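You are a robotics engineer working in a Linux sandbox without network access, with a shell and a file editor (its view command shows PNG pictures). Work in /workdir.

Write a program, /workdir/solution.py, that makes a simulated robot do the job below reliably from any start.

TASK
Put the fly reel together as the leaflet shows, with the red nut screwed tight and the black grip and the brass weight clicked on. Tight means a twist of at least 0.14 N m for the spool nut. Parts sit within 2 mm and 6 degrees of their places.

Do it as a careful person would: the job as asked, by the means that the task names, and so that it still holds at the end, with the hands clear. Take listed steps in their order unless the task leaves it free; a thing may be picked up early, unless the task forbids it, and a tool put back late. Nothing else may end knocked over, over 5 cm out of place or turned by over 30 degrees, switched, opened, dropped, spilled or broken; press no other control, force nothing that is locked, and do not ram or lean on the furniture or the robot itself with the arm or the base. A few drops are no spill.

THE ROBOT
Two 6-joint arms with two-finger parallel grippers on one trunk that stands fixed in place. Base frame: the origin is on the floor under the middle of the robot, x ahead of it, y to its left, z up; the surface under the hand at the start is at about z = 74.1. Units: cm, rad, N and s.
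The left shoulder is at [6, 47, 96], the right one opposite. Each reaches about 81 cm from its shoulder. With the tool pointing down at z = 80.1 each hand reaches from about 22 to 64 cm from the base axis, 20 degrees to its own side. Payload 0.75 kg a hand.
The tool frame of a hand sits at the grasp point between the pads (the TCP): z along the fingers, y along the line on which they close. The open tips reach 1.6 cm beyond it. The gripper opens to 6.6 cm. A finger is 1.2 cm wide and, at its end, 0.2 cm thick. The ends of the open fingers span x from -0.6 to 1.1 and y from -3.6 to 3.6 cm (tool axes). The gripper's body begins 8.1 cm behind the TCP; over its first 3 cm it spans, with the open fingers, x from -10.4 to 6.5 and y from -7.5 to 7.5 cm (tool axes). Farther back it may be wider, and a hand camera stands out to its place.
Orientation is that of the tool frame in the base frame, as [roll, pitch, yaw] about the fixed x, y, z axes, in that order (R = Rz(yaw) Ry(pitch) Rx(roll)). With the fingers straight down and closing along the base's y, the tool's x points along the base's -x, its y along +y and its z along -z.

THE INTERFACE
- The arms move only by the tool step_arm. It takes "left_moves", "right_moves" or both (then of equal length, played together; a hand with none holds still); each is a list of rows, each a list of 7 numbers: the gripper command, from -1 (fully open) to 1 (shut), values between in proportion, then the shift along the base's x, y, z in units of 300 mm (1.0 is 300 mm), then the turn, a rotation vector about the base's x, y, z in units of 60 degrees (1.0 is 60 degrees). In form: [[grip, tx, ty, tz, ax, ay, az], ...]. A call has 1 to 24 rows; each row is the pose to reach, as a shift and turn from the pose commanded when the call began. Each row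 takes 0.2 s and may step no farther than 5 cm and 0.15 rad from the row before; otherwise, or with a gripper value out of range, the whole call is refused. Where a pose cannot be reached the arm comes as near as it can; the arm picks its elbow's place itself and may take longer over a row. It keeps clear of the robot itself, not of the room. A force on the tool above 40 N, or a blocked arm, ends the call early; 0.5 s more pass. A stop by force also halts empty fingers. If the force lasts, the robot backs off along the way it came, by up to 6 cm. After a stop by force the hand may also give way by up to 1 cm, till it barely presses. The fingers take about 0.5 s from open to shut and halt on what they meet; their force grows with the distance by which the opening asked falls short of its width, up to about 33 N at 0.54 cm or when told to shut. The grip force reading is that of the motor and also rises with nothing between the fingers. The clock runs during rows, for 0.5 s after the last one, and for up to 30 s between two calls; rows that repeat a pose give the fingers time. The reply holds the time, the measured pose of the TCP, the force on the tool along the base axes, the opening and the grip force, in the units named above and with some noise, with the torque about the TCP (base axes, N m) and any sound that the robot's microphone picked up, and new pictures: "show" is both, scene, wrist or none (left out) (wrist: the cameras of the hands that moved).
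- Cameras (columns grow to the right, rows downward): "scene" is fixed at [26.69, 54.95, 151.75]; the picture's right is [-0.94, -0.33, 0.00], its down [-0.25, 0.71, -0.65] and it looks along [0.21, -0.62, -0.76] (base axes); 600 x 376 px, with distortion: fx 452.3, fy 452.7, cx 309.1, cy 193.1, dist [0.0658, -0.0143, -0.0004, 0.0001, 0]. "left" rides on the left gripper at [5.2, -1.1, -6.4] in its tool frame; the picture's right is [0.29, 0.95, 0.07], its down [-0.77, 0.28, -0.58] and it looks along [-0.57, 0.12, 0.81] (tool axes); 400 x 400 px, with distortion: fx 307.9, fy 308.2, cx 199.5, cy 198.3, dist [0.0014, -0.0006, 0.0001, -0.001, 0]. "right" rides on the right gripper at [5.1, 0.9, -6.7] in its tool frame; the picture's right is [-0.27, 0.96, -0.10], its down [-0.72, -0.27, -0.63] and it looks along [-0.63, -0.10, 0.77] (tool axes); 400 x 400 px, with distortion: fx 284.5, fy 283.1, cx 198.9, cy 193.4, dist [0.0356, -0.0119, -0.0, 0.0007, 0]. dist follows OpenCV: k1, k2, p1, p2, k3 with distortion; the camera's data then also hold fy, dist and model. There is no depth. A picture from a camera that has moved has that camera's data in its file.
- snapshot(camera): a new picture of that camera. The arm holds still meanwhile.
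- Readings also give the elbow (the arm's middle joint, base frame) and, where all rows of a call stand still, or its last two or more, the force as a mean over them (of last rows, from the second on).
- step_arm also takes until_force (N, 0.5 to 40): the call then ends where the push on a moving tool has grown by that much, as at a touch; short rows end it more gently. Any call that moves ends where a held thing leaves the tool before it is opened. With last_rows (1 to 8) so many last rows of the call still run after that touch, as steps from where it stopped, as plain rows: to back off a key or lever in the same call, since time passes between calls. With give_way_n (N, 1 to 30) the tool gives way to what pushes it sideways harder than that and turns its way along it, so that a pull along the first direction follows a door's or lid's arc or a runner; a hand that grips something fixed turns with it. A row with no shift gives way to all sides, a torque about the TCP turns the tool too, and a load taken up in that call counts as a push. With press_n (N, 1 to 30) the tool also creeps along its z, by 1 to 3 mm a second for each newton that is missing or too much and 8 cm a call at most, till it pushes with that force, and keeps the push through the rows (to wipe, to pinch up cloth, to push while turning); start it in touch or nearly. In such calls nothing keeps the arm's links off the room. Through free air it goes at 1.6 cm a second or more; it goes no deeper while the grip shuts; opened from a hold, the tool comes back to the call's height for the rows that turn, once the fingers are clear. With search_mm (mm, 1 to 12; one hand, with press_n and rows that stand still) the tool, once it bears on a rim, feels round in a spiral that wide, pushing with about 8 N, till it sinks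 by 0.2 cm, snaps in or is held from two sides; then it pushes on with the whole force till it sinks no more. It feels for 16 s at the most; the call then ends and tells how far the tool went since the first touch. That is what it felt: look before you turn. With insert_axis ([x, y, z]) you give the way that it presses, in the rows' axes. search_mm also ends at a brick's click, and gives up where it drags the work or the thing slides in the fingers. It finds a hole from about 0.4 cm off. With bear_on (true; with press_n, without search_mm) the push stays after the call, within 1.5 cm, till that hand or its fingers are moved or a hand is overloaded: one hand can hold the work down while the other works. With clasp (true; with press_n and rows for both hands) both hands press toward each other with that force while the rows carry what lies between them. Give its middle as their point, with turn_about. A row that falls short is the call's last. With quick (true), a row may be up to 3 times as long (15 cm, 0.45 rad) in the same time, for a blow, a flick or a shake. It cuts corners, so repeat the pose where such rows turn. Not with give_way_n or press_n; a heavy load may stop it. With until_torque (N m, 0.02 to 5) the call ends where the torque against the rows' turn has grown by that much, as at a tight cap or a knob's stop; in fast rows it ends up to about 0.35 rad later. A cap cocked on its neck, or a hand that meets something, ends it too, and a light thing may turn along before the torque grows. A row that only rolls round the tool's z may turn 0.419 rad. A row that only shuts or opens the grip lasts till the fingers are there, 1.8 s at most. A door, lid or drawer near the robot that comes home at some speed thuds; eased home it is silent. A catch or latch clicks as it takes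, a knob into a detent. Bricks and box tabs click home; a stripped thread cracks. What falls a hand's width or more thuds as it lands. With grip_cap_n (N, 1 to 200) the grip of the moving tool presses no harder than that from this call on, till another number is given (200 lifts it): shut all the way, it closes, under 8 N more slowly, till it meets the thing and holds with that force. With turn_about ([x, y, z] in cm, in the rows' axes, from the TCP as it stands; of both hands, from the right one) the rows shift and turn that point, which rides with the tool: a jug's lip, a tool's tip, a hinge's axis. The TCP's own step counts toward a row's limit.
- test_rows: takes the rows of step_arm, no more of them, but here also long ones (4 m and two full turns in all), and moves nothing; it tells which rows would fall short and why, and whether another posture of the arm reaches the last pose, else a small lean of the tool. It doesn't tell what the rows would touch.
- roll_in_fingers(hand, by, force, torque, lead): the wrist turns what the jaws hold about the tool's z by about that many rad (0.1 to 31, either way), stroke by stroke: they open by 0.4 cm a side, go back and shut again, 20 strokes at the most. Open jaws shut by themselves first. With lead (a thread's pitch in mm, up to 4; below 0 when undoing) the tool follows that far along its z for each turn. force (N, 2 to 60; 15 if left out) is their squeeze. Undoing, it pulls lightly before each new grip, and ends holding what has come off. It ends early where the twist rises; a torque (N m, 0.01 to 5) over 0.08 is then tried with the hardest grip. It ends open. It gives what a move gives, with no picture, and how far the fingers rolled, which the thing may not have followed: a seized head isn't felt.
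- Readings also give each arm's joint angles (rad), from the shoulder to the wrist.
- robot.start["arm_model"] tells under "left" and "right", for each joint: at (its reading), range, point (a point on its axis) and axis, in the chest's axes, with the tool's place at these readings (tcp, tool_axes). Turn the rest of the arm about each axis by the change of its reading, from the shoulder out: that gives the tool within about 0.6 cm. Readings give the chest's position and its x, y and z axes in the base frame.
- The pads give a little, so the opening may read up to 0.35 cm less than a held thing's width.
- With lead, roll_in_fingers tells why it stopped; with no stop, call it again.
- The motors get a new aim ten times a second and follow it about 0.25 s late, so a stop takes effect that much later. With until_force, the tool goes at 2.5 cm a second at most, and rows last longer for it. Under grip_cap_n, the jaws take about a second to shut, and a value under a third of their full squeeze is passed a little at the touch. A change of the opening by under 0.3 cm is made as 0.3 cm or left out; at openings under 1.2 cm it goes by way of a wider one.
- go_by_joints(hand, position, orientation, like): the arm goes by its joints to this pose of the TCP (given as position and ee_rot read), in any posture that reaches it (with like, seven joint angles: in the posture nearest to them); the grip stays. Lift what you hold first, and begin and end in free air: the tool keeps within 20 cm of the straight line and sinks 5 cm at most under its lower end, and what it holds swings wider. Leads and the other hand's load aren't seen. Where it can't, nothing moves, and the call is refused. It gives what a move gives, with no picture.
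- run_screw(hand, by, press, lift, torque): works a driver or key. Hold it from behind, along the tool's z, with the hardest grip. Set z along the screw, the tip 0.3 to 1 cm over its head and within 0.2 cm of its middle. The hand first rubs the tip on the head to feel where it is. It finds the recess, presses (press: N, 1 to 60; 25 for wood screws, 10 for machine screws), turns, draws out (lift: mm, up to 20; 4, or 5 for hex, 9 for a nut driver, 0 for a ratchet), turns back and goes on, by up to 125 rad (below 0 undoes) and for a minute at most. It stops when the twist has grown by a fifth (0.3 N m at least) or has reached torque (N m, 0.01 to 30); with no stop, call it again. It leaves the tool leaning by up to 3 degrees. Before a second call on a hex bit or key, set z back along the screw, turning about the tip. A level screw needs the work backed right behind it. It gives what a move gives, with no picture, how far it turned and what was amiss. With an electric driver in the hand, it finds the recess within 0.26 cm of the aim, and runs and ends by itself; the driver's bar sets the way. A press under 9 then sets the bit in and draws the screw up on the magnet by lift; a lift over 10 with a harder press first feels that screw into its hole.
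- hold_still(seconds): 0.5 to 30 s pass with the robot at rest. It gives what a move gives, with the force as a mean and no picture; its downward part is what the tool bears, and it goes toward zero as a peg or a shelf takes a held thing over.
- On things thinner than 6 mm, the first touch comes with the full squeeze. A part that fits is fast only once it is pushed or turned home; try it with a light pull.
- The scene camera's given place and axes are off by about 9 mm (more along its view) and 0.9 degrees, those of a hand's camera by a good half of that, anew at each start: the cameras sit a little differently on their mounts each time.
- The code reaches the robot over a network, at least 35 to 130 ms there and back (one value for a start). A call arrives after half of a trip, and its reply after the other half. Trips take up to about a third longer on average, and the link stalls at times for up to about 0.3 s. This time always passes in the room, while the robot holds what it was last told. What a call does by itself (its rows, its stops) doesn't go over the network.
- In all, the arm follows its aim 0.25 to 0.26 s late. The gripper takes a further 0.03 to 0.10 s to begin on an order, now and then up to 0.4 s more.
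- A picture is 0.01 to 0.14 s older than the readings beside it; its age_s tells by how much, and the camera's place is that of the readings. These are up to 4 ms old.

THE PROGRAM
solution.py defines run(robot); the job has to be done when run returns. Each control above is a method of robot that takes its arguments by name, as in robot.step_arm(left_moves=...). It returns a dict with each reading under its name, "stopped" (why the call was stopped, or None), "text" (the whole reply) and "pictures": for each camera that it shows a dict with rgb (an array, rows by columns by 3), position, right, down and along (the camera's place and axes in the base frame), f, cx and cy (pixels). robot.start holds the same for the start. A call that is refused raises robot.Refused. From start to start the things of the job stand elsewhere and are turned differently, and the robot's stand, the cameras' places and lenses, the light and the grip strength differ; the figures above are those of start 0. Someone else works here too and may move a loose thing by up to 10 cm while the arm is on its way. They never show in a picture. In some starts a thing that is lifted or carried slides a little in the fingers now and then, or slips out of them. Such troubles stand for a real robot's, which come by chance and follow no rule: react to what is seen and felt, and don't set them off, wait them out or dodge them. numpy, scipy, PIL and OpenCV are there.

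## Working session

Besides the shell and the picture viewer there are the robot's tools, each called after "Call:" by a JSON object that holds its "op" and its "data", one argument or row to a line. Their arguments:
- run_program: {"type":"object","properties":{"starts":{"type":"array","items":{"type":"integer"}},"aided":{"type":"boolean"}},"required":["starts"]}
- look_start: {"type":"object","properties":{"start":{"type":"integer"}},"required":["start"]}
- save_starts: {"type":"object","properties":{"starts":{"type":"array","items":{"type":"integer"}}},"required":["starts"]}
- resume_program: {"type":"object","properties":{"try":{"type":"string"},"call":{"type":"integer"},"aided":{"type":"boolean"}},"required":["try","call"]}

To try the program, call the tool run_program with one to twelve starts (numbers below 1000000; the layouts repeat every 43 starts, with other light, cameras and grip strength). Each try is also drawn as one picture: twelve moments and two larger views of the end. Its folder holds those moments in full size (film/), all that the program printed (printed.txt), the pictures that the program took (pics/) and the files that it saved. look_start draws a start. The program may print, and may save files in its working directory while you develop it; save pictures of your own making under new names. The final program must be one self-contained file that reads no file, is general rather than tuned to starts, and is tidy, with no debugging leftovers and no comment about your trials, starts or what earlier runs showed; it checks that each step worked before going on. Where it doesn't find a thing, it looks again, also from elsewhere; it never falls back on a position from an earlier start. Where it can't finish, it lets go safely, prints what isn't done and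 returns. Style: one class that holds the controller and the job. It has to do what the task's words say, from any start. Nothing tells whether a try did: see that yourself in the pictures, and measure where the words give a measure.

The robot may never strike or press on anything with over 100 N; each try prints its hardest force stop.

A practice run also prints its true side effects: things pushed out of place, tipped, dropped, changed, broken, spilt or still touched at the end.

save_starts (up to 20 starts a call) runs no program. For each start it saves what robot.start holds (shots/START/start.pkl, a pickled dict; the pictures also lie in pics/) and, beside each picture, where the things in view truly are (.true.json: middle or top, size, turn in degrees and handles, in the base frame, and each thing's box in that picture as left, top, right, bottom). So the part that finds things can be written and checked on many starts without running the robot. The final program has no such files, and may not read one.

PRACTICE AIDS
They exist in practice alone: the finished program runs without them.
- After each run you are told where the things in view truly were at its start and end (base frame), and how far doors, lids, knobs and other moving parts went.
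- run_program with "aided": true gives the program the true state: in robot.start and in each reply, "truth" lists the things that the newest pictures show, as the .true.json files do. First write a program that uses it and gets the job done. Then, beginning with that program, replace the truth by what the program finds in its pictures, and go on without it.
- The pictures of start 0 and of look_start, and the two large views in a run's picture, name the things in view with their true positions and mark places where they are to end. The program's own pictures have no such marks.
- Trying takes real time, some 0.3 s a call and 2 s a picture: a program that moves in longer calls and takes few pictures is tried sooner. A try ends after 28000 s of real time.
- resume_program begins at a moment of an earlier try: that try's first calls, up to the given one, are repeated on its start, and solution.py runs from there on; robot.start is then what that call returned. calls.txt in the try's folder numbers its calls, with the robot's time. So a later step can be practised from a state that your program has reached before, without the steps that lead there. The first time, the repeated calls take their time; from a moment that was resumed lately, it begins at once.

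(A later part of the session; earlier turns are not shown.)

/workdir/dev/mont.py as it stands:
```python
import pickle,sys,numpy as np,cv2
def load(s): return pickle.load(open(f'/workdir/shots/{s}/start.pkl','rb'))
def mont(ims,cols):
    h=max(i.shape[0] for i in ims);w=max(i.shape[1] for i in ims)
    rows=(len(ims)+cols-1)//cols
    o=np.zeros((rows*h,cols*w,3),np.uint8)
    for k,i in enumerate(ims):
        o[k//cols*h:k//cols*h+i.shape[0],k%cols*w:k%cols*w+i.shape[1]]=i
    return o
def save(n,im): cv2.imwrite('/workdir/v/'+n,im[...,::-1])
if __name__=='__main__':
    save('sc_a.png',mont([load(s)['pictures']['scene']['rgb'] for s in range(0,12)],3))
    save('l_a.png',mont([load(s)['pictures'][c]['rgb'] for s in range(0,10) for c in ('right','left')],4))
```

```bash
cd /workdir; ls -R runs/004_start4 | head -80; cut -c1-250 runs/004_start4/printed.txt | head -60; cat runs/004_start4/calls.txt | head -20; python3 - <<'E'
import pickle
L=pickle.load(open('/workdir/runs/004_start4/log.pkl','rb'))
for i,o in enumerate(L):
    ls=[l for l in o['text'].split('\n') if not l.startswith(('left_','right_','chest','time_s'))]
    print(i,ls)
E
```

```text
runs/004_start4:
calls.txt
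film
film.png
log.pkl
pics
printed.txt
solution.py

runs/004_start4/film:
00_0s.png
01_6s.png
02_13s.png
03_19s.png
04_25s.png
05_30s.png
06_36s.png
07_42s.png
08_48s.png
09_54s.png
10_59s.png
11_63s.png

runs/004_start4/pics:
000_left.json
000_left.png
000_right.json
000_right.png
000_scene.json
000_scene.png
001_left.json
001_left.png
002_left.json
002_left.png
003_left.json
003_left.png
004_left.json
004_left.png
006_left.json
006_left.png
007_left.json
007_left.png
011_left.json
011_left.png
012_left.json
012_left.png
016_left.json
016_left.png
017_left.json
017_left.png
020_left.json
020_left.png
022_left.json
022_left.png
025_left.json
025_left.png
027_left.json
027_left.png
032_right.json
032_right.png
033_right.json
033_right.png
034_right.json
034_right.png
035_right.json
035_right.png
039_right.json
039_right.png
040_right.json
040_right.png
044_right.json
044_right.png
045_right.json
045_right.png
046_right.json
046_right.png
048_right.json
048_right.png
052_right.json
052_right.png
[{'name': 'reel frame', 'centre': [45.2, -10.6, 77.5], 'size': [10.6, 12.1, 5.8], 'yaw': -94.0, 'tilt': 0, 'foot_top_z': [74.6, 80.4]}, {'name': 'cork washer', 'centre': [37.0, 10.7, 76.3], 'size': [4.6, 4.4, 0.4], 'yaw': -90.0, 'tilt': 0, 'foot_top_
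left [ 61.4    5.52 102.44] err [-4.75 -0.4  -1.12] [-0.2   7.7  -0.82] None [-6.1, 7.4, -1.1] 2.0 1.4
left [57.8   5.52 93.44] err [-4.46 -0.05 -3.28] [ 1.32  8.89 -0.43] None [14.9, -18.1, -1.0] 3.3 1.0
left [ 61.4   -4.48 102.44] err [-6.4   5.86 -6.52] [-0.03  7.3  -0.67] None [-7.5, 10.5, -0.8] 4.5 1.0
left [57.8  -4.48 93.44] err [-6.61  6.25 -8.86] [ 1.59  8.71 -0.44] None [15.0, -20.3, -4.0] 5.7 0.9
left [ 61.4  -14.48 102.44] err [ -8.77  12.43 -12.36] [-0.12  7.19 -0.74] None [-5.5, 9.0, 1.4] 6.8 1.0
left [ 57.8  -14.48  93.44] err [ -9.49  13.02 -14.49] [ 1.72  8.48 -0.44] None [14.1, -23.0, -6.5] 8.1 0.9
time_s: 8.1
left_position: [48.31, -1.46, 78.95]
left_ee_rot: [3.105, 0.637, 3.11]
left_contact_force: [14.1, -23.0, -6.5]
left_moment: [0.22, 0.1, 0.19]
left_grip_width: 6.6
left_gripper_force: 0.0
left_joint angles: [1.012, 1.077, 0.0, 0.833, -0.661, 0.99, 1.299]
left_elbow: [21.49, 22.2, 105.0]
right_position: [46.51, -31.55, 100.23]
right_ee_rot: [-3.138, -0.014, -3.139]
right_contact_force: [1.7, -0.3, 0.5]
right_moment: [-0.1, 0.16, 0.02]
right_grip_width: 6.6
right_gripper_force: 0.1
right_joint angles: [0.363, 0.272, 0.0, 1.403, 0.002, 1.482, 0.361]
right_elbow: [18.89, -42.1, 123.31]
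left joints allow a turn about the tool's z of: [4.363, -1.745]
chest position: [0.01, 0.0, 96.01]
chest axes: [[1.0, 0.0, 0.0], [0.0, 1.0, 0.0], [0.0, 0.0, 1.0]]
dict_keys(['stopped', 'text', 'time_s', 'left_position', 'left_ee_rot', 'left_contact_force', 'left_moment', 'left_grip_width', 'left_gripper_force', 'left_joint angles', 'left_elbow', 'right_position', 'right_ee_rot', 'right_contact_force', 'right_m
left [40 15 95] err [ -9.04  12.   -12.06] [-0.31  7.33 -0.07] None [8.3, -6.3, -6.6] 10.7 1.2
left [ 45.2 -10.6  89.5] err [ -9.16  12.97 -11.99] [-0.49  7.1   0.01] None [-11.1, 14.8, 1.7] 12.9 1.0
left [44.83 -9.3  87.02] err [ -8.98  12.04 -10.77] [-1.24  6.42  0.16] None [7.9, -12.4, 13.5] 13.7 1.5
left [39.44 -9.3  85.09] err [-5.66 12.1  -8.59] [-0.67  3.62 -2.87] None [22.0, -11.7, 20.8] 15.3 5.1
left [ 45.2 -10.6  89.5] err [ -9.34  12.69 -11.99] [-0.38  6.7   0.11] None [-11.2, 15.1, 1.3] 16.9 3.5
left [37.  10.7 88.3] err [ -9.34  12.38 -12.12] [0.09 8.08 0.03] None [7.1, -6.2, -5.4] 18.8 3.1
left [37.96 12.14 82.05] err [-9.87 11.01 -6.05] [-0.8   7.27  0.37] stopped in row 2 (left hand): the force on the tool passed its limit at 40 N (the readings are from after the stop); the commanded pose is now the measured one [-4.5, 5.4, 0.6] 19.8
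left [34.48 12.14 81.56] err [-7.59 10.85 -5.39] [-0.52 19.31 -1.76] None [12.0, -4.1, 5.5] 21.2 1.1
left [37.  10.7 88.3] err [-8.63 11.01 -5.77] [-1.250e+00  1.931e+01  1.000e-02] None [-8.3, 6.0, 1.2] 22.8 0.8
left [43.2  8.7 88.3] err [-8.95 11.   -5.88] [-1.12 20.22  0.22] None [-10.7, 7.3, 1.7] 23.8 0.5
left [44.16 10.14 82.05] err [-8.59 10.44 -5.26] [-1.54 19.89 -0.48] None [0.4, -2.0, 10.1] 24.8 1.5
left [40.68 10.14 81.56] err [-7.31 10.7  -5.3 ] [-2.48 19.54  1.14] None [12.1, -5.1, 7.5] 26.4 4.8
left [43.2  8.7 88.3] err [-8.7  10.79 -5.94] [-1.01 19.48  0.26] None [-9.3, 7.5, 1.3] 28.0 1.9
left [46.1 14.8 87.2] err [-8.67 10.38 -5.73] [-1.41 19.88  0.33] None [4.0, -2.0, 4.7] 29.0 0.5
left [47.06 16.24 80.95] err [-8.67 10.61 -5.04] [-1.34 20.22  0.27] None [-8.1, 2.2, 17.9] 30.0 0.8
left [43.58 16.24 80.46] err [-6.57 10.59 -4.23] [-1.4  17.6  -2.31] None [16.6, -1.3, 16.7] 31.6 1.3
left [46.1 14.8 87.2] err [-8.62 10.83 -5.88] [-0.94 19.6  -0.14] None [-10.8, 5.3, 1.5] 33.2 0.8
left [35 30 95] err [-8.21 10.63 -6.1 ] [-1.41 20.4   0.34] None [9.5, -1.6, -3.6] 35.0 0.8
right [ 43.8 -30.6  88.7] err [ 0.06 -0.04  0.74] [ 0.43 -0.57 -0.09] None [3.8, 0.4, 4.5] 36.3 0.7
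right [ 43.79 -31.1   85.27] err [-0.15  0.16  0.84] [ 0.49 -0.92 -0.09] None [3.5, 2.3, 4.6] 37.1 1.0
right [ 39.28 -28.57  83.71] err [0.11 0.16 0.8 ] [ 0.68 -0.74 -0.01] None [3.3, 2.1, 3.2] 38.9 1.3
right [ 39.78 -33.5   83.71] err [-0.25  0.77 -0.04] [-0.32  0.86 -9.63] None [9.1, 6.0, -3.7] 41.2 1.6
right [ 44.3  -35.53  83.71] err [-4.81  2.76 -0.07] [ -0.9    0.71 -68.66] None [7.8, 5.8, -4.2] 42.0 0.8
right [ 43.8 -30.6  88.7] err [-4.31 -2.17 -5.06] [  6.39 -33.51  20.69] None [8.1, 5.2, -4.0] 42.8 0.7
right [ 48.4 -22.3  87.3] err [-4.57 -2.65 -4.43] [  6.54 -34.6   20.98] None [-7.3, -6.6, 3.5] 44.2 0.7
right [ 49.4  -22.97  81.05] err [-4.01 -1.22 -2.19] [  7.62 -37.28  21.74] None [-18.5, -4.9, 27.1] 45.4 1.7
right [ 46.59 -24.12  80.59] err [-1.5  -0.21 -2.28] [  4.22 -13.53   1.28] None [4.9, 6.5, 16.0] 46.6 3.5
right [ 48.4 -22.3  87.3] err [-3.53 -2.8  -8.96] [  5.15 -34.86  20.64] None [-0.1, -1.4, 0.2] 47.9 4.1
right [35.9 -9.8 87.4] err [-3.58 -2.97 -8.82] [  5.93 -34.28  19.78] None [-4.6, -9.3, 4.1] 49.7 2.3
right [ 36.9  -10.47  81.15] err [-4.31 -2.15 -4.66] [  6.53 -35.28  19.42] stopped in row 2 (right hand): the force on the tool passed its limit at 54 N (the readings are from after the stop); the commanded pose is now the measured one [1.0, 2.2, 0.
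right [33.42 -9.14 80.69] err [-2.1  -3.18 -3.94] [ -8.71 -11.45  38.85] None [-1.4, -9.5, 7.5] 52.0 3.2
right [ 34.09 -11.62  80.69] err [-2.14 -1.91 -4.1 ] [  4.88 -13.54  25.26] None [5.2, 8.6, -5.3] 54.0 3.0
1 2.0 s step_arm
2 3.3 s step_arm
3 4.5 s step_arm
4 5.7 s step_arm
5 6.8 s step_arm
6 8.1 s step_arm
7 10.7 s step_arm
8 12.9 s step_arm
9 13.7 s step_arm
10 15.3 s step_arm
11 16.9 s step_arm
12 18.8 s step_arm
13 19.8 s step_arm
14 21.2 s step_arm
15 22.8 s step_arm
16 23.8 s step_arm
17 24.8 s step_arm
18 26.4 s step_arm
19 28.0 s step_arm
20 29.0 s step_arm
0 []
1 ['left hand out of reach, approached as far as the arm can: row 7 (row 7: the arm is stretched; short by 1.3 cm and 0.035 rad)', "left joints allow a turn about the tool's z of: [3.84, -2.269]"]
2 ["left joints allow a turn about the tool's z of: [4.014, -1.92]"]
3 ['left hand out of reach, approached as far as the arm can: row 2 (row 2: the arm is stretched; short by 1.2 cm and 0.0 rad)', "left joints allow a turn about the tool's z of: [3.84, -2.094]"]
4 ["left joints allow a turn about the tool's z of: [4.189, -1.745]"]
5 ['left hand out of reach, approached as far as the arm can: row 2 (row 2: joint 2 at its end (1 is at the shoulder); short by 2.1 cm and 0.0 rad)', "left joints allow a turn about the tool's z of: [4.014, -2.094]"]
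6 ["left joints allow a turn about the tool's z of: [4.363, -1.745]"]
7 ["left joints allow a turn about the tool's z of: [3.491, -2.443]"]
8 ["left joints allow a turn about the tool's z of: [3.84, -2.094]"]
9 ["left joints allow a turn about the tool's z of: [3.84, -2.094]"]
10 ["left joints allow a turn about the tool's z of: [2.094, -1.222]"]
11 ["left joints allow a turn about the tool's z of: [3.84, -2.094]"]
12 ["left joints allow a turn about the tool's z of: [3.665, -2.269]"]
13 ["left joints allow a turn about the tool's z of: [3.665, -2.443]", 'stops so far: 1, the hardest at 40 N', 'stopped in row 2 (left hand): the force on the tool passed its limit at 40 N (the readings are from after the stop); the commanded pose is now the measured one']
14 ["left hand out of reach, approached as far as the arm can: row 4 (row 4: the arm would meet the robot's body; short by 0.6 cm and 0.105 rad)", "left joints allow a turn about the tool's z of: [0.0, -0.698]", 'stops so far: 1, the hardest at 40 N']
15 ["left joints allow a turn about the tool's z of: [3.491, -2.443]", 'stops so far: 1, the hardest at 40 N']
16 ["left joints allow a turn about the tool's z of: [3.491, -2.443]", 'stops so far: 1, the hardest at 40 N']
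17 ["left joints allow a turn about the tool's z of: [3.491, -2.443]", 'stops so far: 1, the hardest at 40 N']
18 ["left joints allow a turn about the tool's z of: [4.363, -1.745]", 'stops so far: 1, the hardest at 40 N']
19 ["left joints allow a turn about the tool's z of: [3.491, -2.443]", 'stops so far: 1, the hardest at 40 N']
20 ["left joints allow a turn about the tool's z of: [3.316, -2.618]", 'stops so far: 1, the hardest at 40 N']
21 ["left joints allow a turn about the tool's z of: [3.316, -2.618]", 'stops so far: 1, the hardest at 40 N']
22 ["left joints allow a turn about the tool's z of: [4.189, -1.92]", 'stops so far: 1, the hardest at 40 N']
23 ["left joints allow a turn about the tool's z of: [3.316, -2.618]", 'stops so far: 1, the hardest at 40 N']
24 ["left joints allow a turn about the tool's z of: [3.142, -2.793]", 'stops so far: 1, the hardest at 40 N']
25 ["right joints allow a turn about the tool's z of: [2.618, -3.316]", 'stops so far: 1, the hardest at 40 N']
26 ["right joints allow a turn about the tool's z of: [2.618, -3.316]", 'stops so far: 1, the hardest at 40 N']
27 ["right joints allow a turn about the tool's z of: [0.873, -5.061]", 'stops so far: 1, the hardest at 40 N']
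28 ["right hand out of reach, approached as far as the arm can: row 8 (row 8: the arm can't take that pose from this posture; short by 0.8 cm and 0.175 rad)", "right joints allow a turn about the tool's z of: [1.047, -5.934]", 'stops so far: 1, the hardest at 40 N']
29 ["right hand out of reach, approached as far as the arm can: row 1 (row 1: the arm can't take that pose from this posture; short by 0.5 cm and 0.122 rad)", "right joints allow a turn about the tool's z of: [0.873, -6.109]", 'stops so far: 1, the hardest at 40 N']
30 ["right hand out of reach, approached as far as the arm can: row 1 (row 1: the arm can't take that pose from this posture; short by 0.6 cm and 0.14 rad)", "right joints allow a turn about the tool's z of: [1.047, -6.109]", 'stops so far: 1, the hardest at 40 N']
31 ["right joints allow a turn about the tool's z of: [1.745, -4.363]", 'stops so far: 1, the hardest at 40 N']
32 ["right joints allow a turn about the tool's z of: [0.524, -5.76]", 'stops so far: 1, the hardest at 40 N']
33 ['right hand out of reach, approached as far as the arm can: row 3 (row 3: joint 4, 6 at its end (1 is at the shoulder); short by 0.6 cm and 0.157 rad)', "right joints allow a turn about the tool's z of: [0.0, -6.109]", 'stops so far: 1, the hardest at 40 N']
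34 ["right hand out of reach, approached as far as the arm can: row 3 (row 3: the arm can't take that pose from this posture; short by 1.3 cm and 0.14 rad)", "right joints allow a turn about the tool's z of: [0.873, -5.236]", 'stops so far: 1, the hardest at 40 N']
35 ["right joints allow a turn about the tool's z of: [1.047, -2.094]", 'stops so far: 1, the hardest at 40 N']
36 ["right joints allow a turn about the tool's z of: [0.873, -1.92]", 'stops so far: 2, the hardest at 54 N', 'stopped in row 2 (right hand): the force on the tool passed its limit at 54 N (the readings are from after the stop); the commanded pose is now the measured one']
37 ["right hand out of reach, approached as far as the arm can: row 3 (row 3: the arm would meet the robot's body; short by 0.4 cm and 0.087 rad)", "right joints allow a turn about the tool's z of: [0.698, -1.745]", 'stops so far: 2, the hardest at 54 N']
38 ['right hand out of reach, approached as far as the arm can: row 7 (row 7: joint 4 at its end (1 is at the shoulder); short by 0.3 cm and 0.087 rad)', "right joints allow a turn about the tool's z of: [0.0, -1.222]", 'the right wrist leant on something, up to 7 N', 'stops so far: 2, the hardest at 54 N']
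39 ['right hand out of reach, approached as far as the arm can: row 1 (row 1: joint 4 at its end (1 is at the shoulder); short by 0.4 cm and 0.122 rad)', "right joints allow a turn about the tool's z of: [0.0, -1.222]", 'stops so far: 2, the hardest at 54 N']
40 ["right joints allow a turn about the tool's z of: [1.396, -4.538]", 'stops so far: 2, the hardest at 54 N']
41 ["right joints allow a turn about the tool's z of: [1.222, -1.222]", 'stops so far: 2, the hardest at 54 N']
42 ["right hand out of reach, approached as far as the arm can: row 2 (row 2: the arm would meet the robot's body; short by 2.1 cm and 0.0 rad)", "right joints allow a turn about the tool's z of: [0.175, -0.698]", 'stops so far: 2, the hardest at 54 N']
43 ["right hand out of reach, approached as far as the arm can: row 1 (row 1: the arm would meet the robot's body; short by 0.5 cm and 0.14 rad)", "right joints allow a turn about the tool's z of: [0.175, -0.698]", 'stops so far: 2, the hardest at 54 N']
44 ["right joints allow a turn about the tool's z of: [1.396, -4.538]", 'stops so far: 2, the hardest at 54 N']
```

```bash
cd /workdir; python3 - <<'E'
import sys; sys.path.insert(0,'dev')
from mont import *
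L=pickle.load(open('/workdir/runs/004_start4/log.pkl','rb'))
def im(i): return list(L[i]['pictures'].values())[0]['rgb']
up=lambda a,k=2:cv2.resize(a[::-1,::-1].copy(),None,fx=k,fy=k,interpolation=cv2.INTER_CUBIC)
save('a.png',mont([up(im(i)) for i in (1,2,3,5)],2))
save('b.png',mont([up(im(i)) for i in (9,26,27,28)],2))
E
```

```text
(no output)
```

View /workdir/v/a.png

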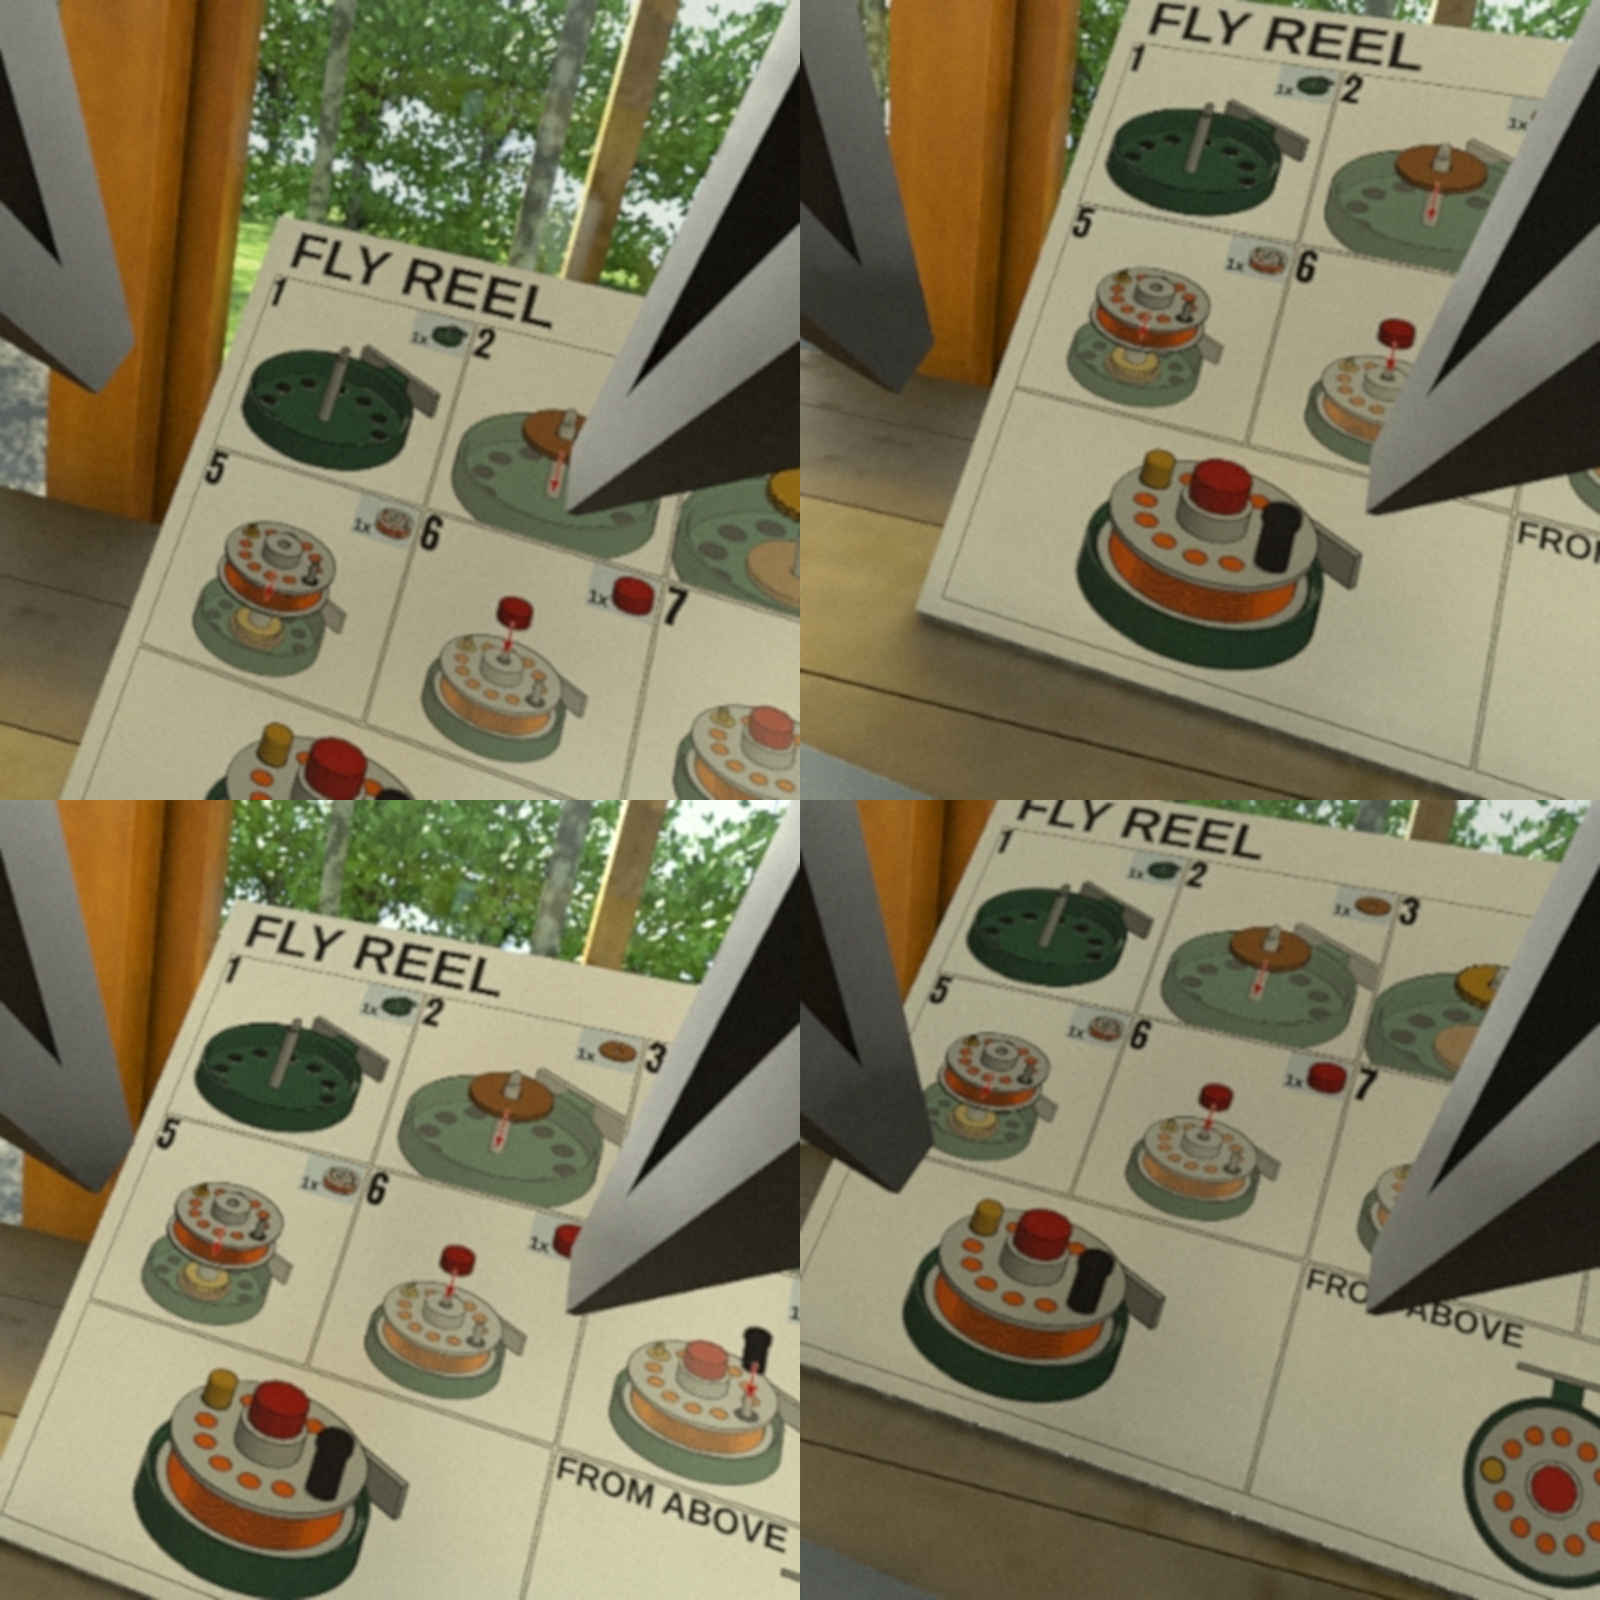

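View /workdir/v/b.png

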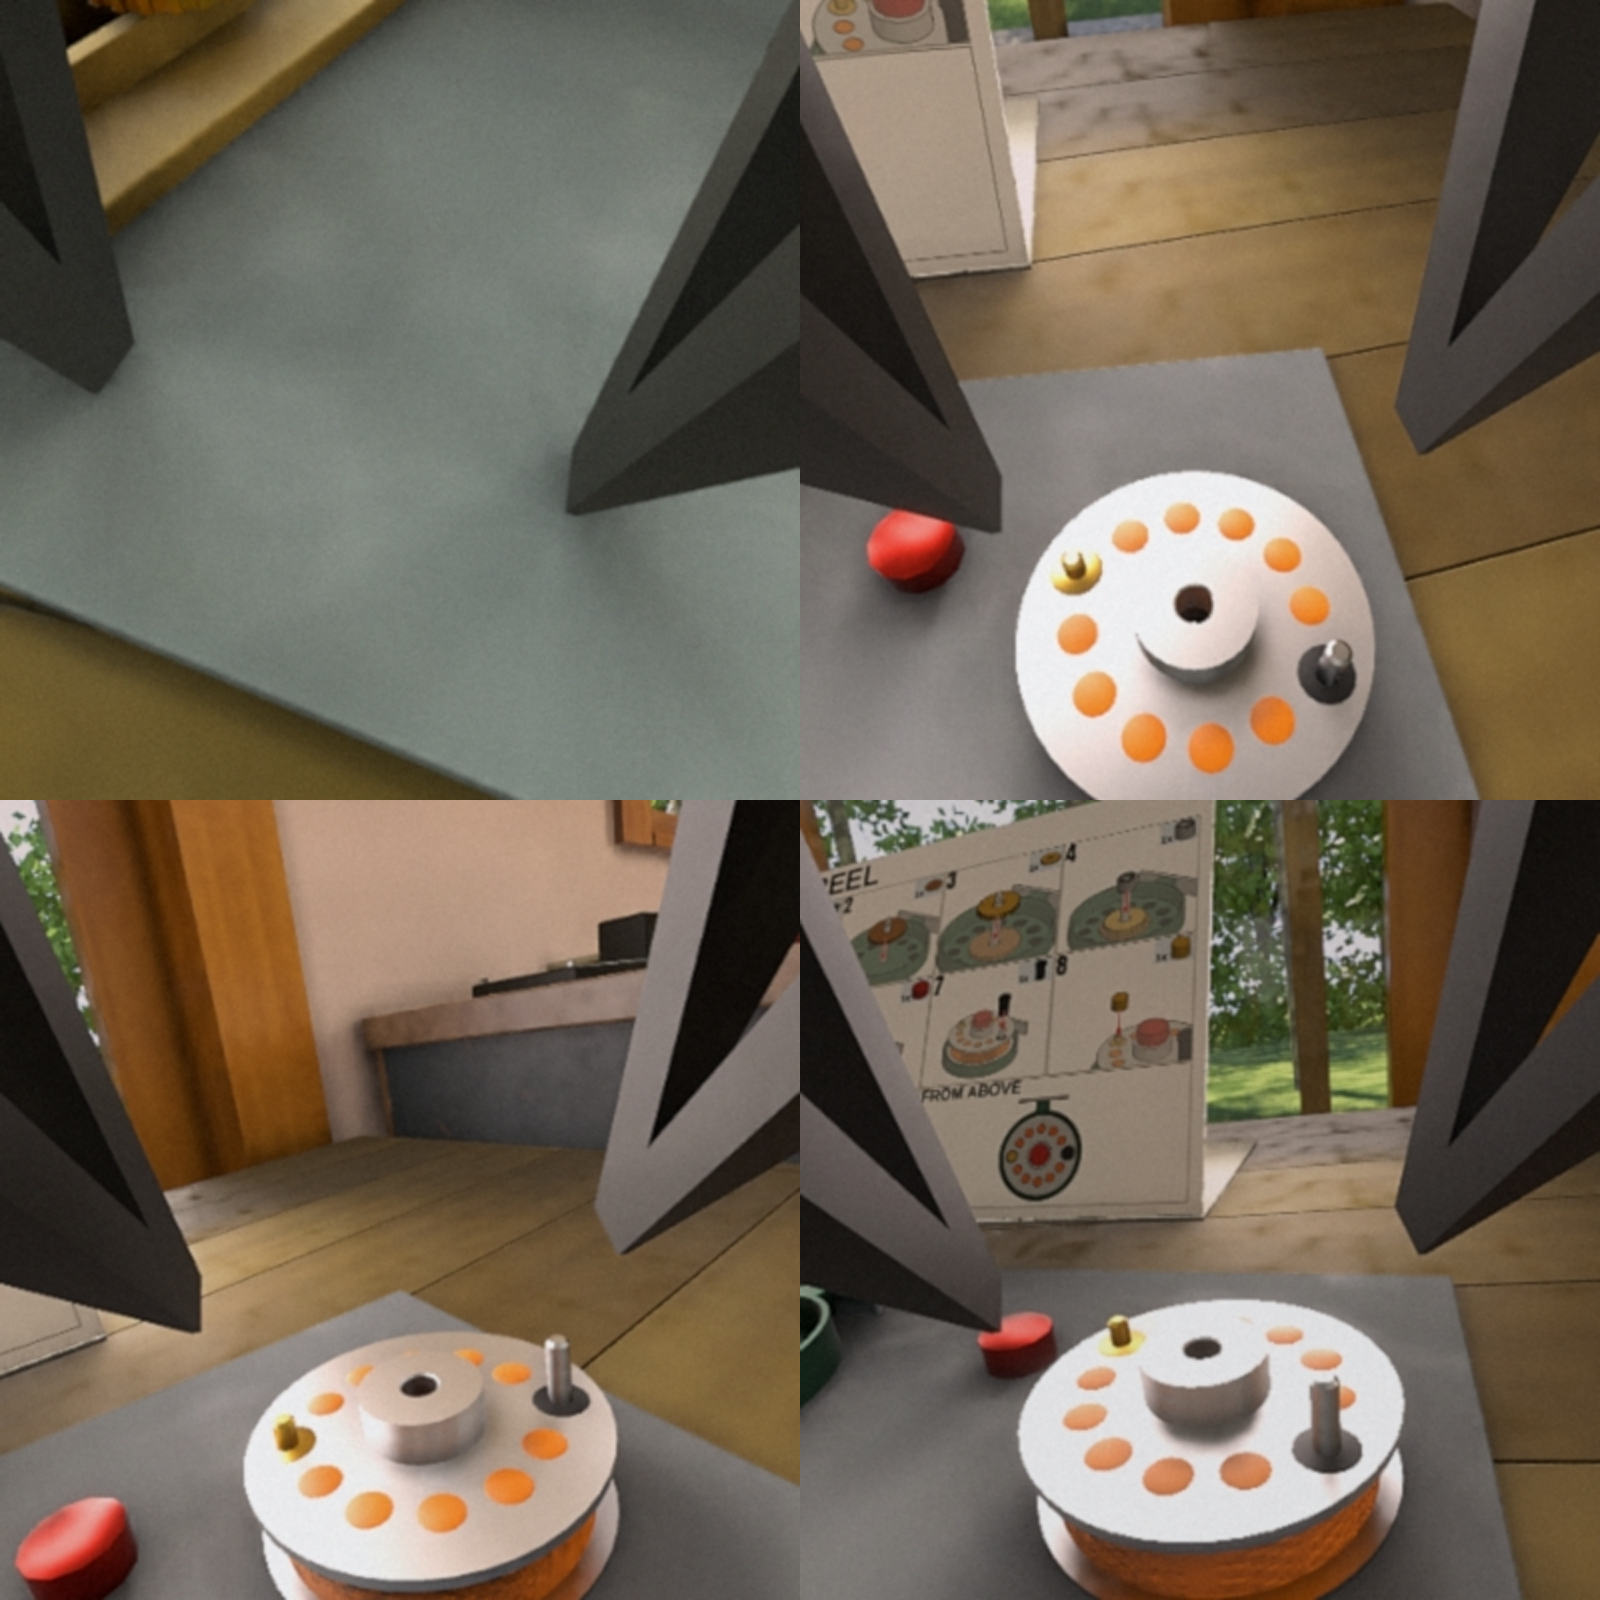

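View /workdir/runs/004_start4/film.png

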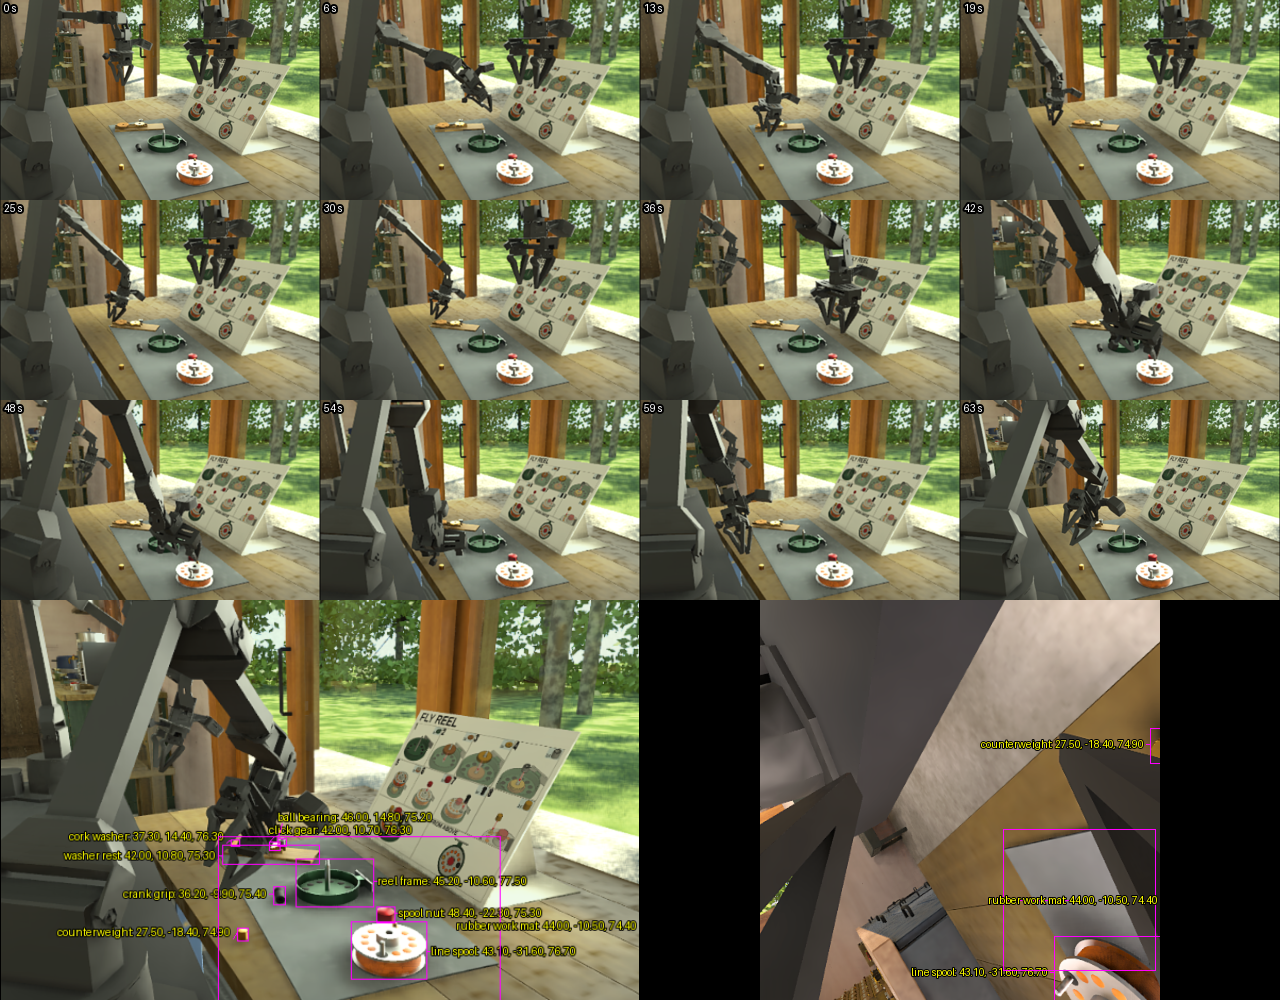

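```bash
cd /workdir
cat > dev/k.py <<'E'
import numpy as np, pickle, os, time, cv2
from scipy.spatial.transform import Rotation as Ro
np.set_printoptions(precision=3,suppress=True,linewidth=200)
DOWN=np.diag([-1.,1,-1])
def rv(w): return cv2.Rodrigues(np.asarray(w,float))[0]
def lg(R): return Ro.from_matrix(R).as_rotvec()
def rot(ax,deg): return Ro.from_euler(ax,deg,degrees=True).as_matrix()
def mk(R,p):
    T=np.eye(4);T[:3,:3]=R;T[:3,3]=p;return T
inv=np.linalg.inv
IDX=[0,1,3,4,5,6]
class Arm:
    def __init__(s,start,h):
        m=start['arm_model'][h]
        C=np.array([0,0,96.])
        s.ax=np.array(m['axis'])[IDX];s.ax/=np.linalg.norm(s.ax,axis=1)[:,None]
        s.pt=np.array(m['point'])[IDX]+C; s.at=np.array(m['at'])[IDX]; s.rng=np.array(m['range'])[IDX]
        s.T0=mk(Ro.from_matrix(np.array(m['tool_axes']).T).as_matrix(),np.array(m['tcp'])+C)
    def fk(s,q,jac=False):
        T=np.eye(4);A=[];P=[]
        for a,p,d in zip(s.ax,s.pt,q-s.at):
            A.append(T[:3,:3]@a);P.append(T[:3,:3]@p+T[:3,3])
            R=rv(a*d);T=T@mk(R,p-R@p)
        T=T@s.T0
        if not jac:return T
        A=np.array(A)
        return T,np.vstack([np.cross(A,T[:3,3]-np.array(P)).T,A.T])
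    def ik(s,G,q):
        q=np.array(q,float)
        for i in range(60):
            T,J=s.fk(q,True)
            e=np.r_[G[:3,3]-T[:3,3],20*lg(G[:3,:3]@T[:3,:3].T)]
            if np.abs(e).max()<1e-4:return q
            J[3:]*=20
            d=np.linalg.solve(J.T@J+1e-3*np.eye(6),J.T@e)
            q+=d*min(1,.3/np.abs(d).max())
        return None
def meas(o,h): return mk(Ro.from_euler('xyz',o[h+'_ee_rot']).as_matrix(),o[h+'_position'])
def jq(o,h): return np.array(o[h+'_joint angles'])[IDX]
def campose(p): return mk(Ro.from_matrix(np.array([p['right'],p['down'],p['along']]).T).as_matrix(),p['position'])
def extra(o): return [l for l in o['text'].split('\n') if not l.startswith(('left_','right_','chest','time_s','left joints','right joints'))]
class B:
    def __init__(s,robot):
        s.r=robot; s.last=st=robot.start; s.log=[st]
        H=('left','right')
        s.arm={h:Arm(st,h) for h in H}
        s.cmd={h:mk(DOWN,meas(st,h)[:3,3]) for h in H}
        s.g={h:-1 for h in H}
        s.cam={h:inv(meas(st,h))@campose(st['pictures'][h]) for h in H}
    def note(s,o,h,tag=''):
        o['cmd']=s.cmd[h].copy();o['hand']=h;o['tag']=tag;s.last=o;s.log.append(o)
        if extra(o):print(len(s.log)-1,tag,extra(o))
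        return o
    def sync(s,h,T=None):
        if T is None:T=meas(s.last,h)
        o=s.r.go_by_joints(hand=h,position=T[:3,3].tolist(),orientation=Ro.from_matrix(T[:3,:3]).as_euler('xyz').tolist())
        s.cmd[h]=T.copy();return s.note(o,h,'sync')
    def rows(s,h,Ts,tag='',**k):
        C=s.cmd[h]
        rows=[[s.g[h],*((T[:3,3]-C[:3,3])/30),*(lg(T[:3,:3]@C[:3,:3].T)/(np.pi/3))] for T in Ts]
        o=s.r.step_arm(**{h+'_moves':rows},**k)
        s.cmd[h]=Ts[-1].copy()
        if o['stopped'] or 'out of reach' in o['text']: s.cmd[h]=meas(o,h)
        return s.note(o,h,tag)
    def go(s,h,T,hold=0,v=3.,**k):
        C=s.cmd[h]
        d=T[:3,3]-C[:3,3]; w=lg(T[:3,:3]@C[:3,:3].T)
        n=int(max(np.linalg.norm(d)/v,np.linalg.norm(w)/.14))+1
        Ts=[mk(rv(w*i/n)@C[:3,:3],C[:3,3]+d*i/n) for i in range(1,n+1)]+[T]*hold
        while len(Ts)>24:
            s.rows(h,Ts[:20]);Ts=Ts[20:]
        return s.rows(h,Ts,**k)
    def ok(s,h,T):
        a=s.arm[h];q=a.ik(T,a.at)
        return q is not None and (q>a.rng[:,0]+.05).all() and (q<a.rng[:,1]-.05).all() and q[4]>.25
    def lookpose(s,h,pt,dist,R,up=.3):
        C=mk(R,[0,0,0])@s.cam[h]
        v=C[:3,2]-up*C[:3,1]; v/=np.linalg.norm(v)
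        return mk(R,np.array(pt)-v*dist-C[:3,3])
E
cat > dev/e2.py <<'E'
def run(robot):
    b=B(robot); h='right'; a=b.arm[h]
    print(os.getcwd(),os.path.exists('/workdir/dev/k.py'))
    T={t['name']:t for t in robot.start['truth']}
    try:
        c=np.array(T['line spool']['centre'])
        b.go(h,b.cmd[h],hold=1)
        b.sync(h)
        P=b.lookpose(h,c,19,rot('z',23)@DOWN,.35)
        b.go(h,P,hold=2,show='wrist')
        q0=a.ik(P,a.at)
        for j in range(6):
            for d in (.06,.05,.04,.03,.02,.01,-.02,-.06,-.05,-.04,-.03,-.02,-.01,.02,0):
                q=q0.copy();q[j]+=d*(1 if j<3 else 2)
                b.go(h,a.fk(q),hold=1,tag=f'j{j}',show='wrist')
        b.note(robot.hold_still(seconds=2),h,'hold')
        b.note(robot.hold_still(seconds=10),h,'hold')
        for yaw in(23,-20,-60,-100,-30,60,100,140,60):
            for tilt in(0,-20,20):
                P=b.lookpose(h,c,18,rot('z',yaw)@rot('y',tilt)@DOWN,.33)
                if b.ok(h,P): b.go(h,P,hold=1,tag='view',show='wrist')
    finally:
        pickle.dump(b.log,open('log.pkl','wb'))
E
cat dev/k.py dev/e2.py > solution.py; python3 - <<'E'
import sys; sys.path.insert(0,'/workdir/dev')
from k import *
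L=pickle.load(open('/workdir/runs/004_start4/log.pkl','rb'))
for h in('left','right'):
  a=Arm(L[0],h)
  for o in L[::6]:
    T=meas(o,h);print(a.ik(T,jq(o,h))-jq(o,h),a.fk(jq(o,h))[:3,3]-T[:3,3],o['chest position'])
E
```

```text
[-0.     0.001 -0.002  0.     0.002 -0.001] [0.003 0.003 0.012] [0.01, 0.0, 96.01]
[ 0.001 -0.001  0.001 -0.002 -0.002  0.   ] [ 0.038  0.068 -0.03 ] [0.01, 0.0, 96.01]
[-0.    -0.001  0.001  0.002 -0.001 -0.   ] [ 0.013 -0.007 -0.009] [0.01, 0.0, 96.01]
[-0.    -0.     0.001 -0.001 -0.001  0.002] [ 0.014 -0.02   0.016] [0.01, 0.0, 96.01]
[ 0.    -0.001 -0.001 -0.001  0.001  0.   ] [-0.031  0.005 -0.037] [0.01, 0.0, 96.01]
[-0.001 -0.     0.001  0.001  0.     0.001] [0.034 0.004 0.001] [0.01, 0.0, 96.01]
[-0.001 -0.001  0.002  0.001 -0.001  0.001] [ 0.058 -0.009  0.025] [0.01, 0.01, 96.01]
[-0.001 -0.001  0.002  0.001 -0.001  0.001] [ 0.058 -0.009  0.025] [0.01, 0.0, 96.01]
[ 0.001  0.001 -0.002 -0.     0.001 -0.001] [-0.017 -0.028 -0.019] [0.01, 0.0, 96.01]
[ 0.001  0.001 -0.002 -0.     0.001 -0.001] [-0.017 -0.028 -0.019] [0.01, 0.0, 96.01]
[ 0.001  0.001 -0.002 -0.     0.001 -0.001] [-0.017 -0.028 -0.019] [0.01, 0.0, 96.01]
[ 0.001  0.001 -0.002 -0.     0.001 -0.001] [-0.017 -0.028 -0.019] [0.01, 0.0, 96.01]
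[ 0.001  0.001 -0.002 -0.     0.001 -0.001] [-0.017 -0.028 -0.019] [0.01, 0.0, 96.01]
[-0.001 -0.    -0.001  0.026  0.001 -0.025] [-0.056  0.021 -0.04 ] [0.01, 0.0, 96.01]
[-0.     0.    -0.001 -0.     0.001  0.002] [-0.041 -0.007 -0.013] [0.01, 0.01, 96.01]
[-0.001 -0.001  0.    -0.001 -0.001  0.001] [-0.042 -0.004 -0.02 ] [0.01, 0.0, 96.01]
```

Call:
{"op": "run_program", "data": {
  "starts": [4,1],
  "aided": true
}}

```text
start 4: the program ran to its end; ended at 155 s after 122 calls; force stops 0; side effects: none; picture: runs/005_start4/film.png
truly, at the start (base frame, cm): reel frame middle [45.2, -10.6, 77.5], turned -94.0 degrees; cork washer middle [37.0, 10.7, 76.3], turned -90.0 degrees; click gear middle [43.2, 8.7, 76.3], turned 75.0 degrees; ball bearing middle [46.1, 14.8, 75.2], turned 66.0 degrees; line spool middle [43.8, -30.6, 76.7], turned -124.0 degrees; spool nut middle [48.4, -22.3, 75.3], turned -151.0 degrees; crank grip middle [35.9, -9.8, 75.4], turned -102.0 degrees; counterweight middle [27.5, -18.4, 74.9], turned 45.0 degrees; washer rest middle [43.2, 8.7, 75.3], turned 72.0 degrees; rubber work mat middle [44.0, -10.5, 74.4], turned -94.0 degrees; fly reel leaflet middle [73.6, -5.5, 87.5], turned -92.0 degrees
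truly, at the end (base frame, cm): reel frame middle [45.2, -10.6, 77.5], turned -94.0 degrees; cork washer middle [37.0, 10.7, 76.3], turned -90.0 degrees; click gear middle [43.2, 8.7, 76.3], turned 75.0 degrees; ball bearing middle [46.1, 14.8, 75.2], turned 66.0 degrees; line spool middle [43.8, -30.6, 76.7], turned -124.0 degrees; spool nut middle [48.4, -22.3, 75.3], turned -151.0 degrees; crank grip middle [35.9, -9.8, 75.4], turned -102.0 degrees; counterweight middle [27.5, -18.4, 74.9], turned 45.0 degrees; rubber work mat middle [44.0, -10.5, 74.4], turned -94.0 degrees; washer rest middle [43.2, 8.7, 75.3], turned 72.0 degrees; fly reel leaflet middle [73.6, -5.5, 87.5], turned -92.0 degrees
/workdir/runs/005_start4 True

start 1: the program ran to its end; ended at 161 s after 122 calls; force stops 0; side effects: none; picture: runs/005_start1/film.png
truly, at the start (base frame, cm): reel frame middle [35.5, -6.8, 76.4], turned -87.0 degrees; cork washer middle [27.0, 12.1, 75.2], turned 55.0 degrees; click gear middle [33.9, 10.4, 75.2], turned 78.0 degrees; ball bearing middle [53.3, -8.8, 73.8], turned -150.0 degrees; line spool middle [43.8, -31.0, 75.6], turned -57.0 degrees; spool nut middle [34.6, -33.3, 74.2], turned -160.0 degrees; crank grip middle [30.7, 5.6, 74.3], turned 164.0 degrees; counterweight middle [22.5, -26.9, 74.1], turned -74.0 degrees; washer rest middle [33.5, 10.5, 74.2], turned 76.0 degrees; rubber work mat middle [34.2, -6.9, 73.3], turned -87.0 degrees; fly reel leaflet middle [68.3, -15.0, 86.5], turned -96.0 degrees
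truly, at the end (base frame, cm): reel frame middle [35.5, -6.8, 76.4], turned -87.0 degrees; cork washer middle [27.0, 12.1, 75.2], turned 55.0 degrees; click gear middle [33.9, 10.4, 75.2], turned 78.0 degrees; ball bearing middle [53.3, -8.8, 73.8], turned -150.0 degrees; line spool middle [43.8, -31.0, 75.6], turned -57.0 degrees; spool nut middle [34.6, -33.3, 74.2], turned -160.0 degrees; crank grip middle [30.7, 5.6, 74.3], turned 164.0 degrees; counterweight middle [22.5, -26.9, 74.1], turned -74.0 degrees; fly reel leaflet middle [68.3, -15.0, 86.5], turned -96.0 degrees; rubber work mat middle [34.2, -6.9, 73.3], turned -87.0 degrees; washer rest middle [33.5, 10.5, 74.2], turned 76.0 degrees
/workdir/runs/005_start1 True
```

```bash
ls /workdir/runs
```

```text
002_start1
004_start4
005_start1
005_start4
```

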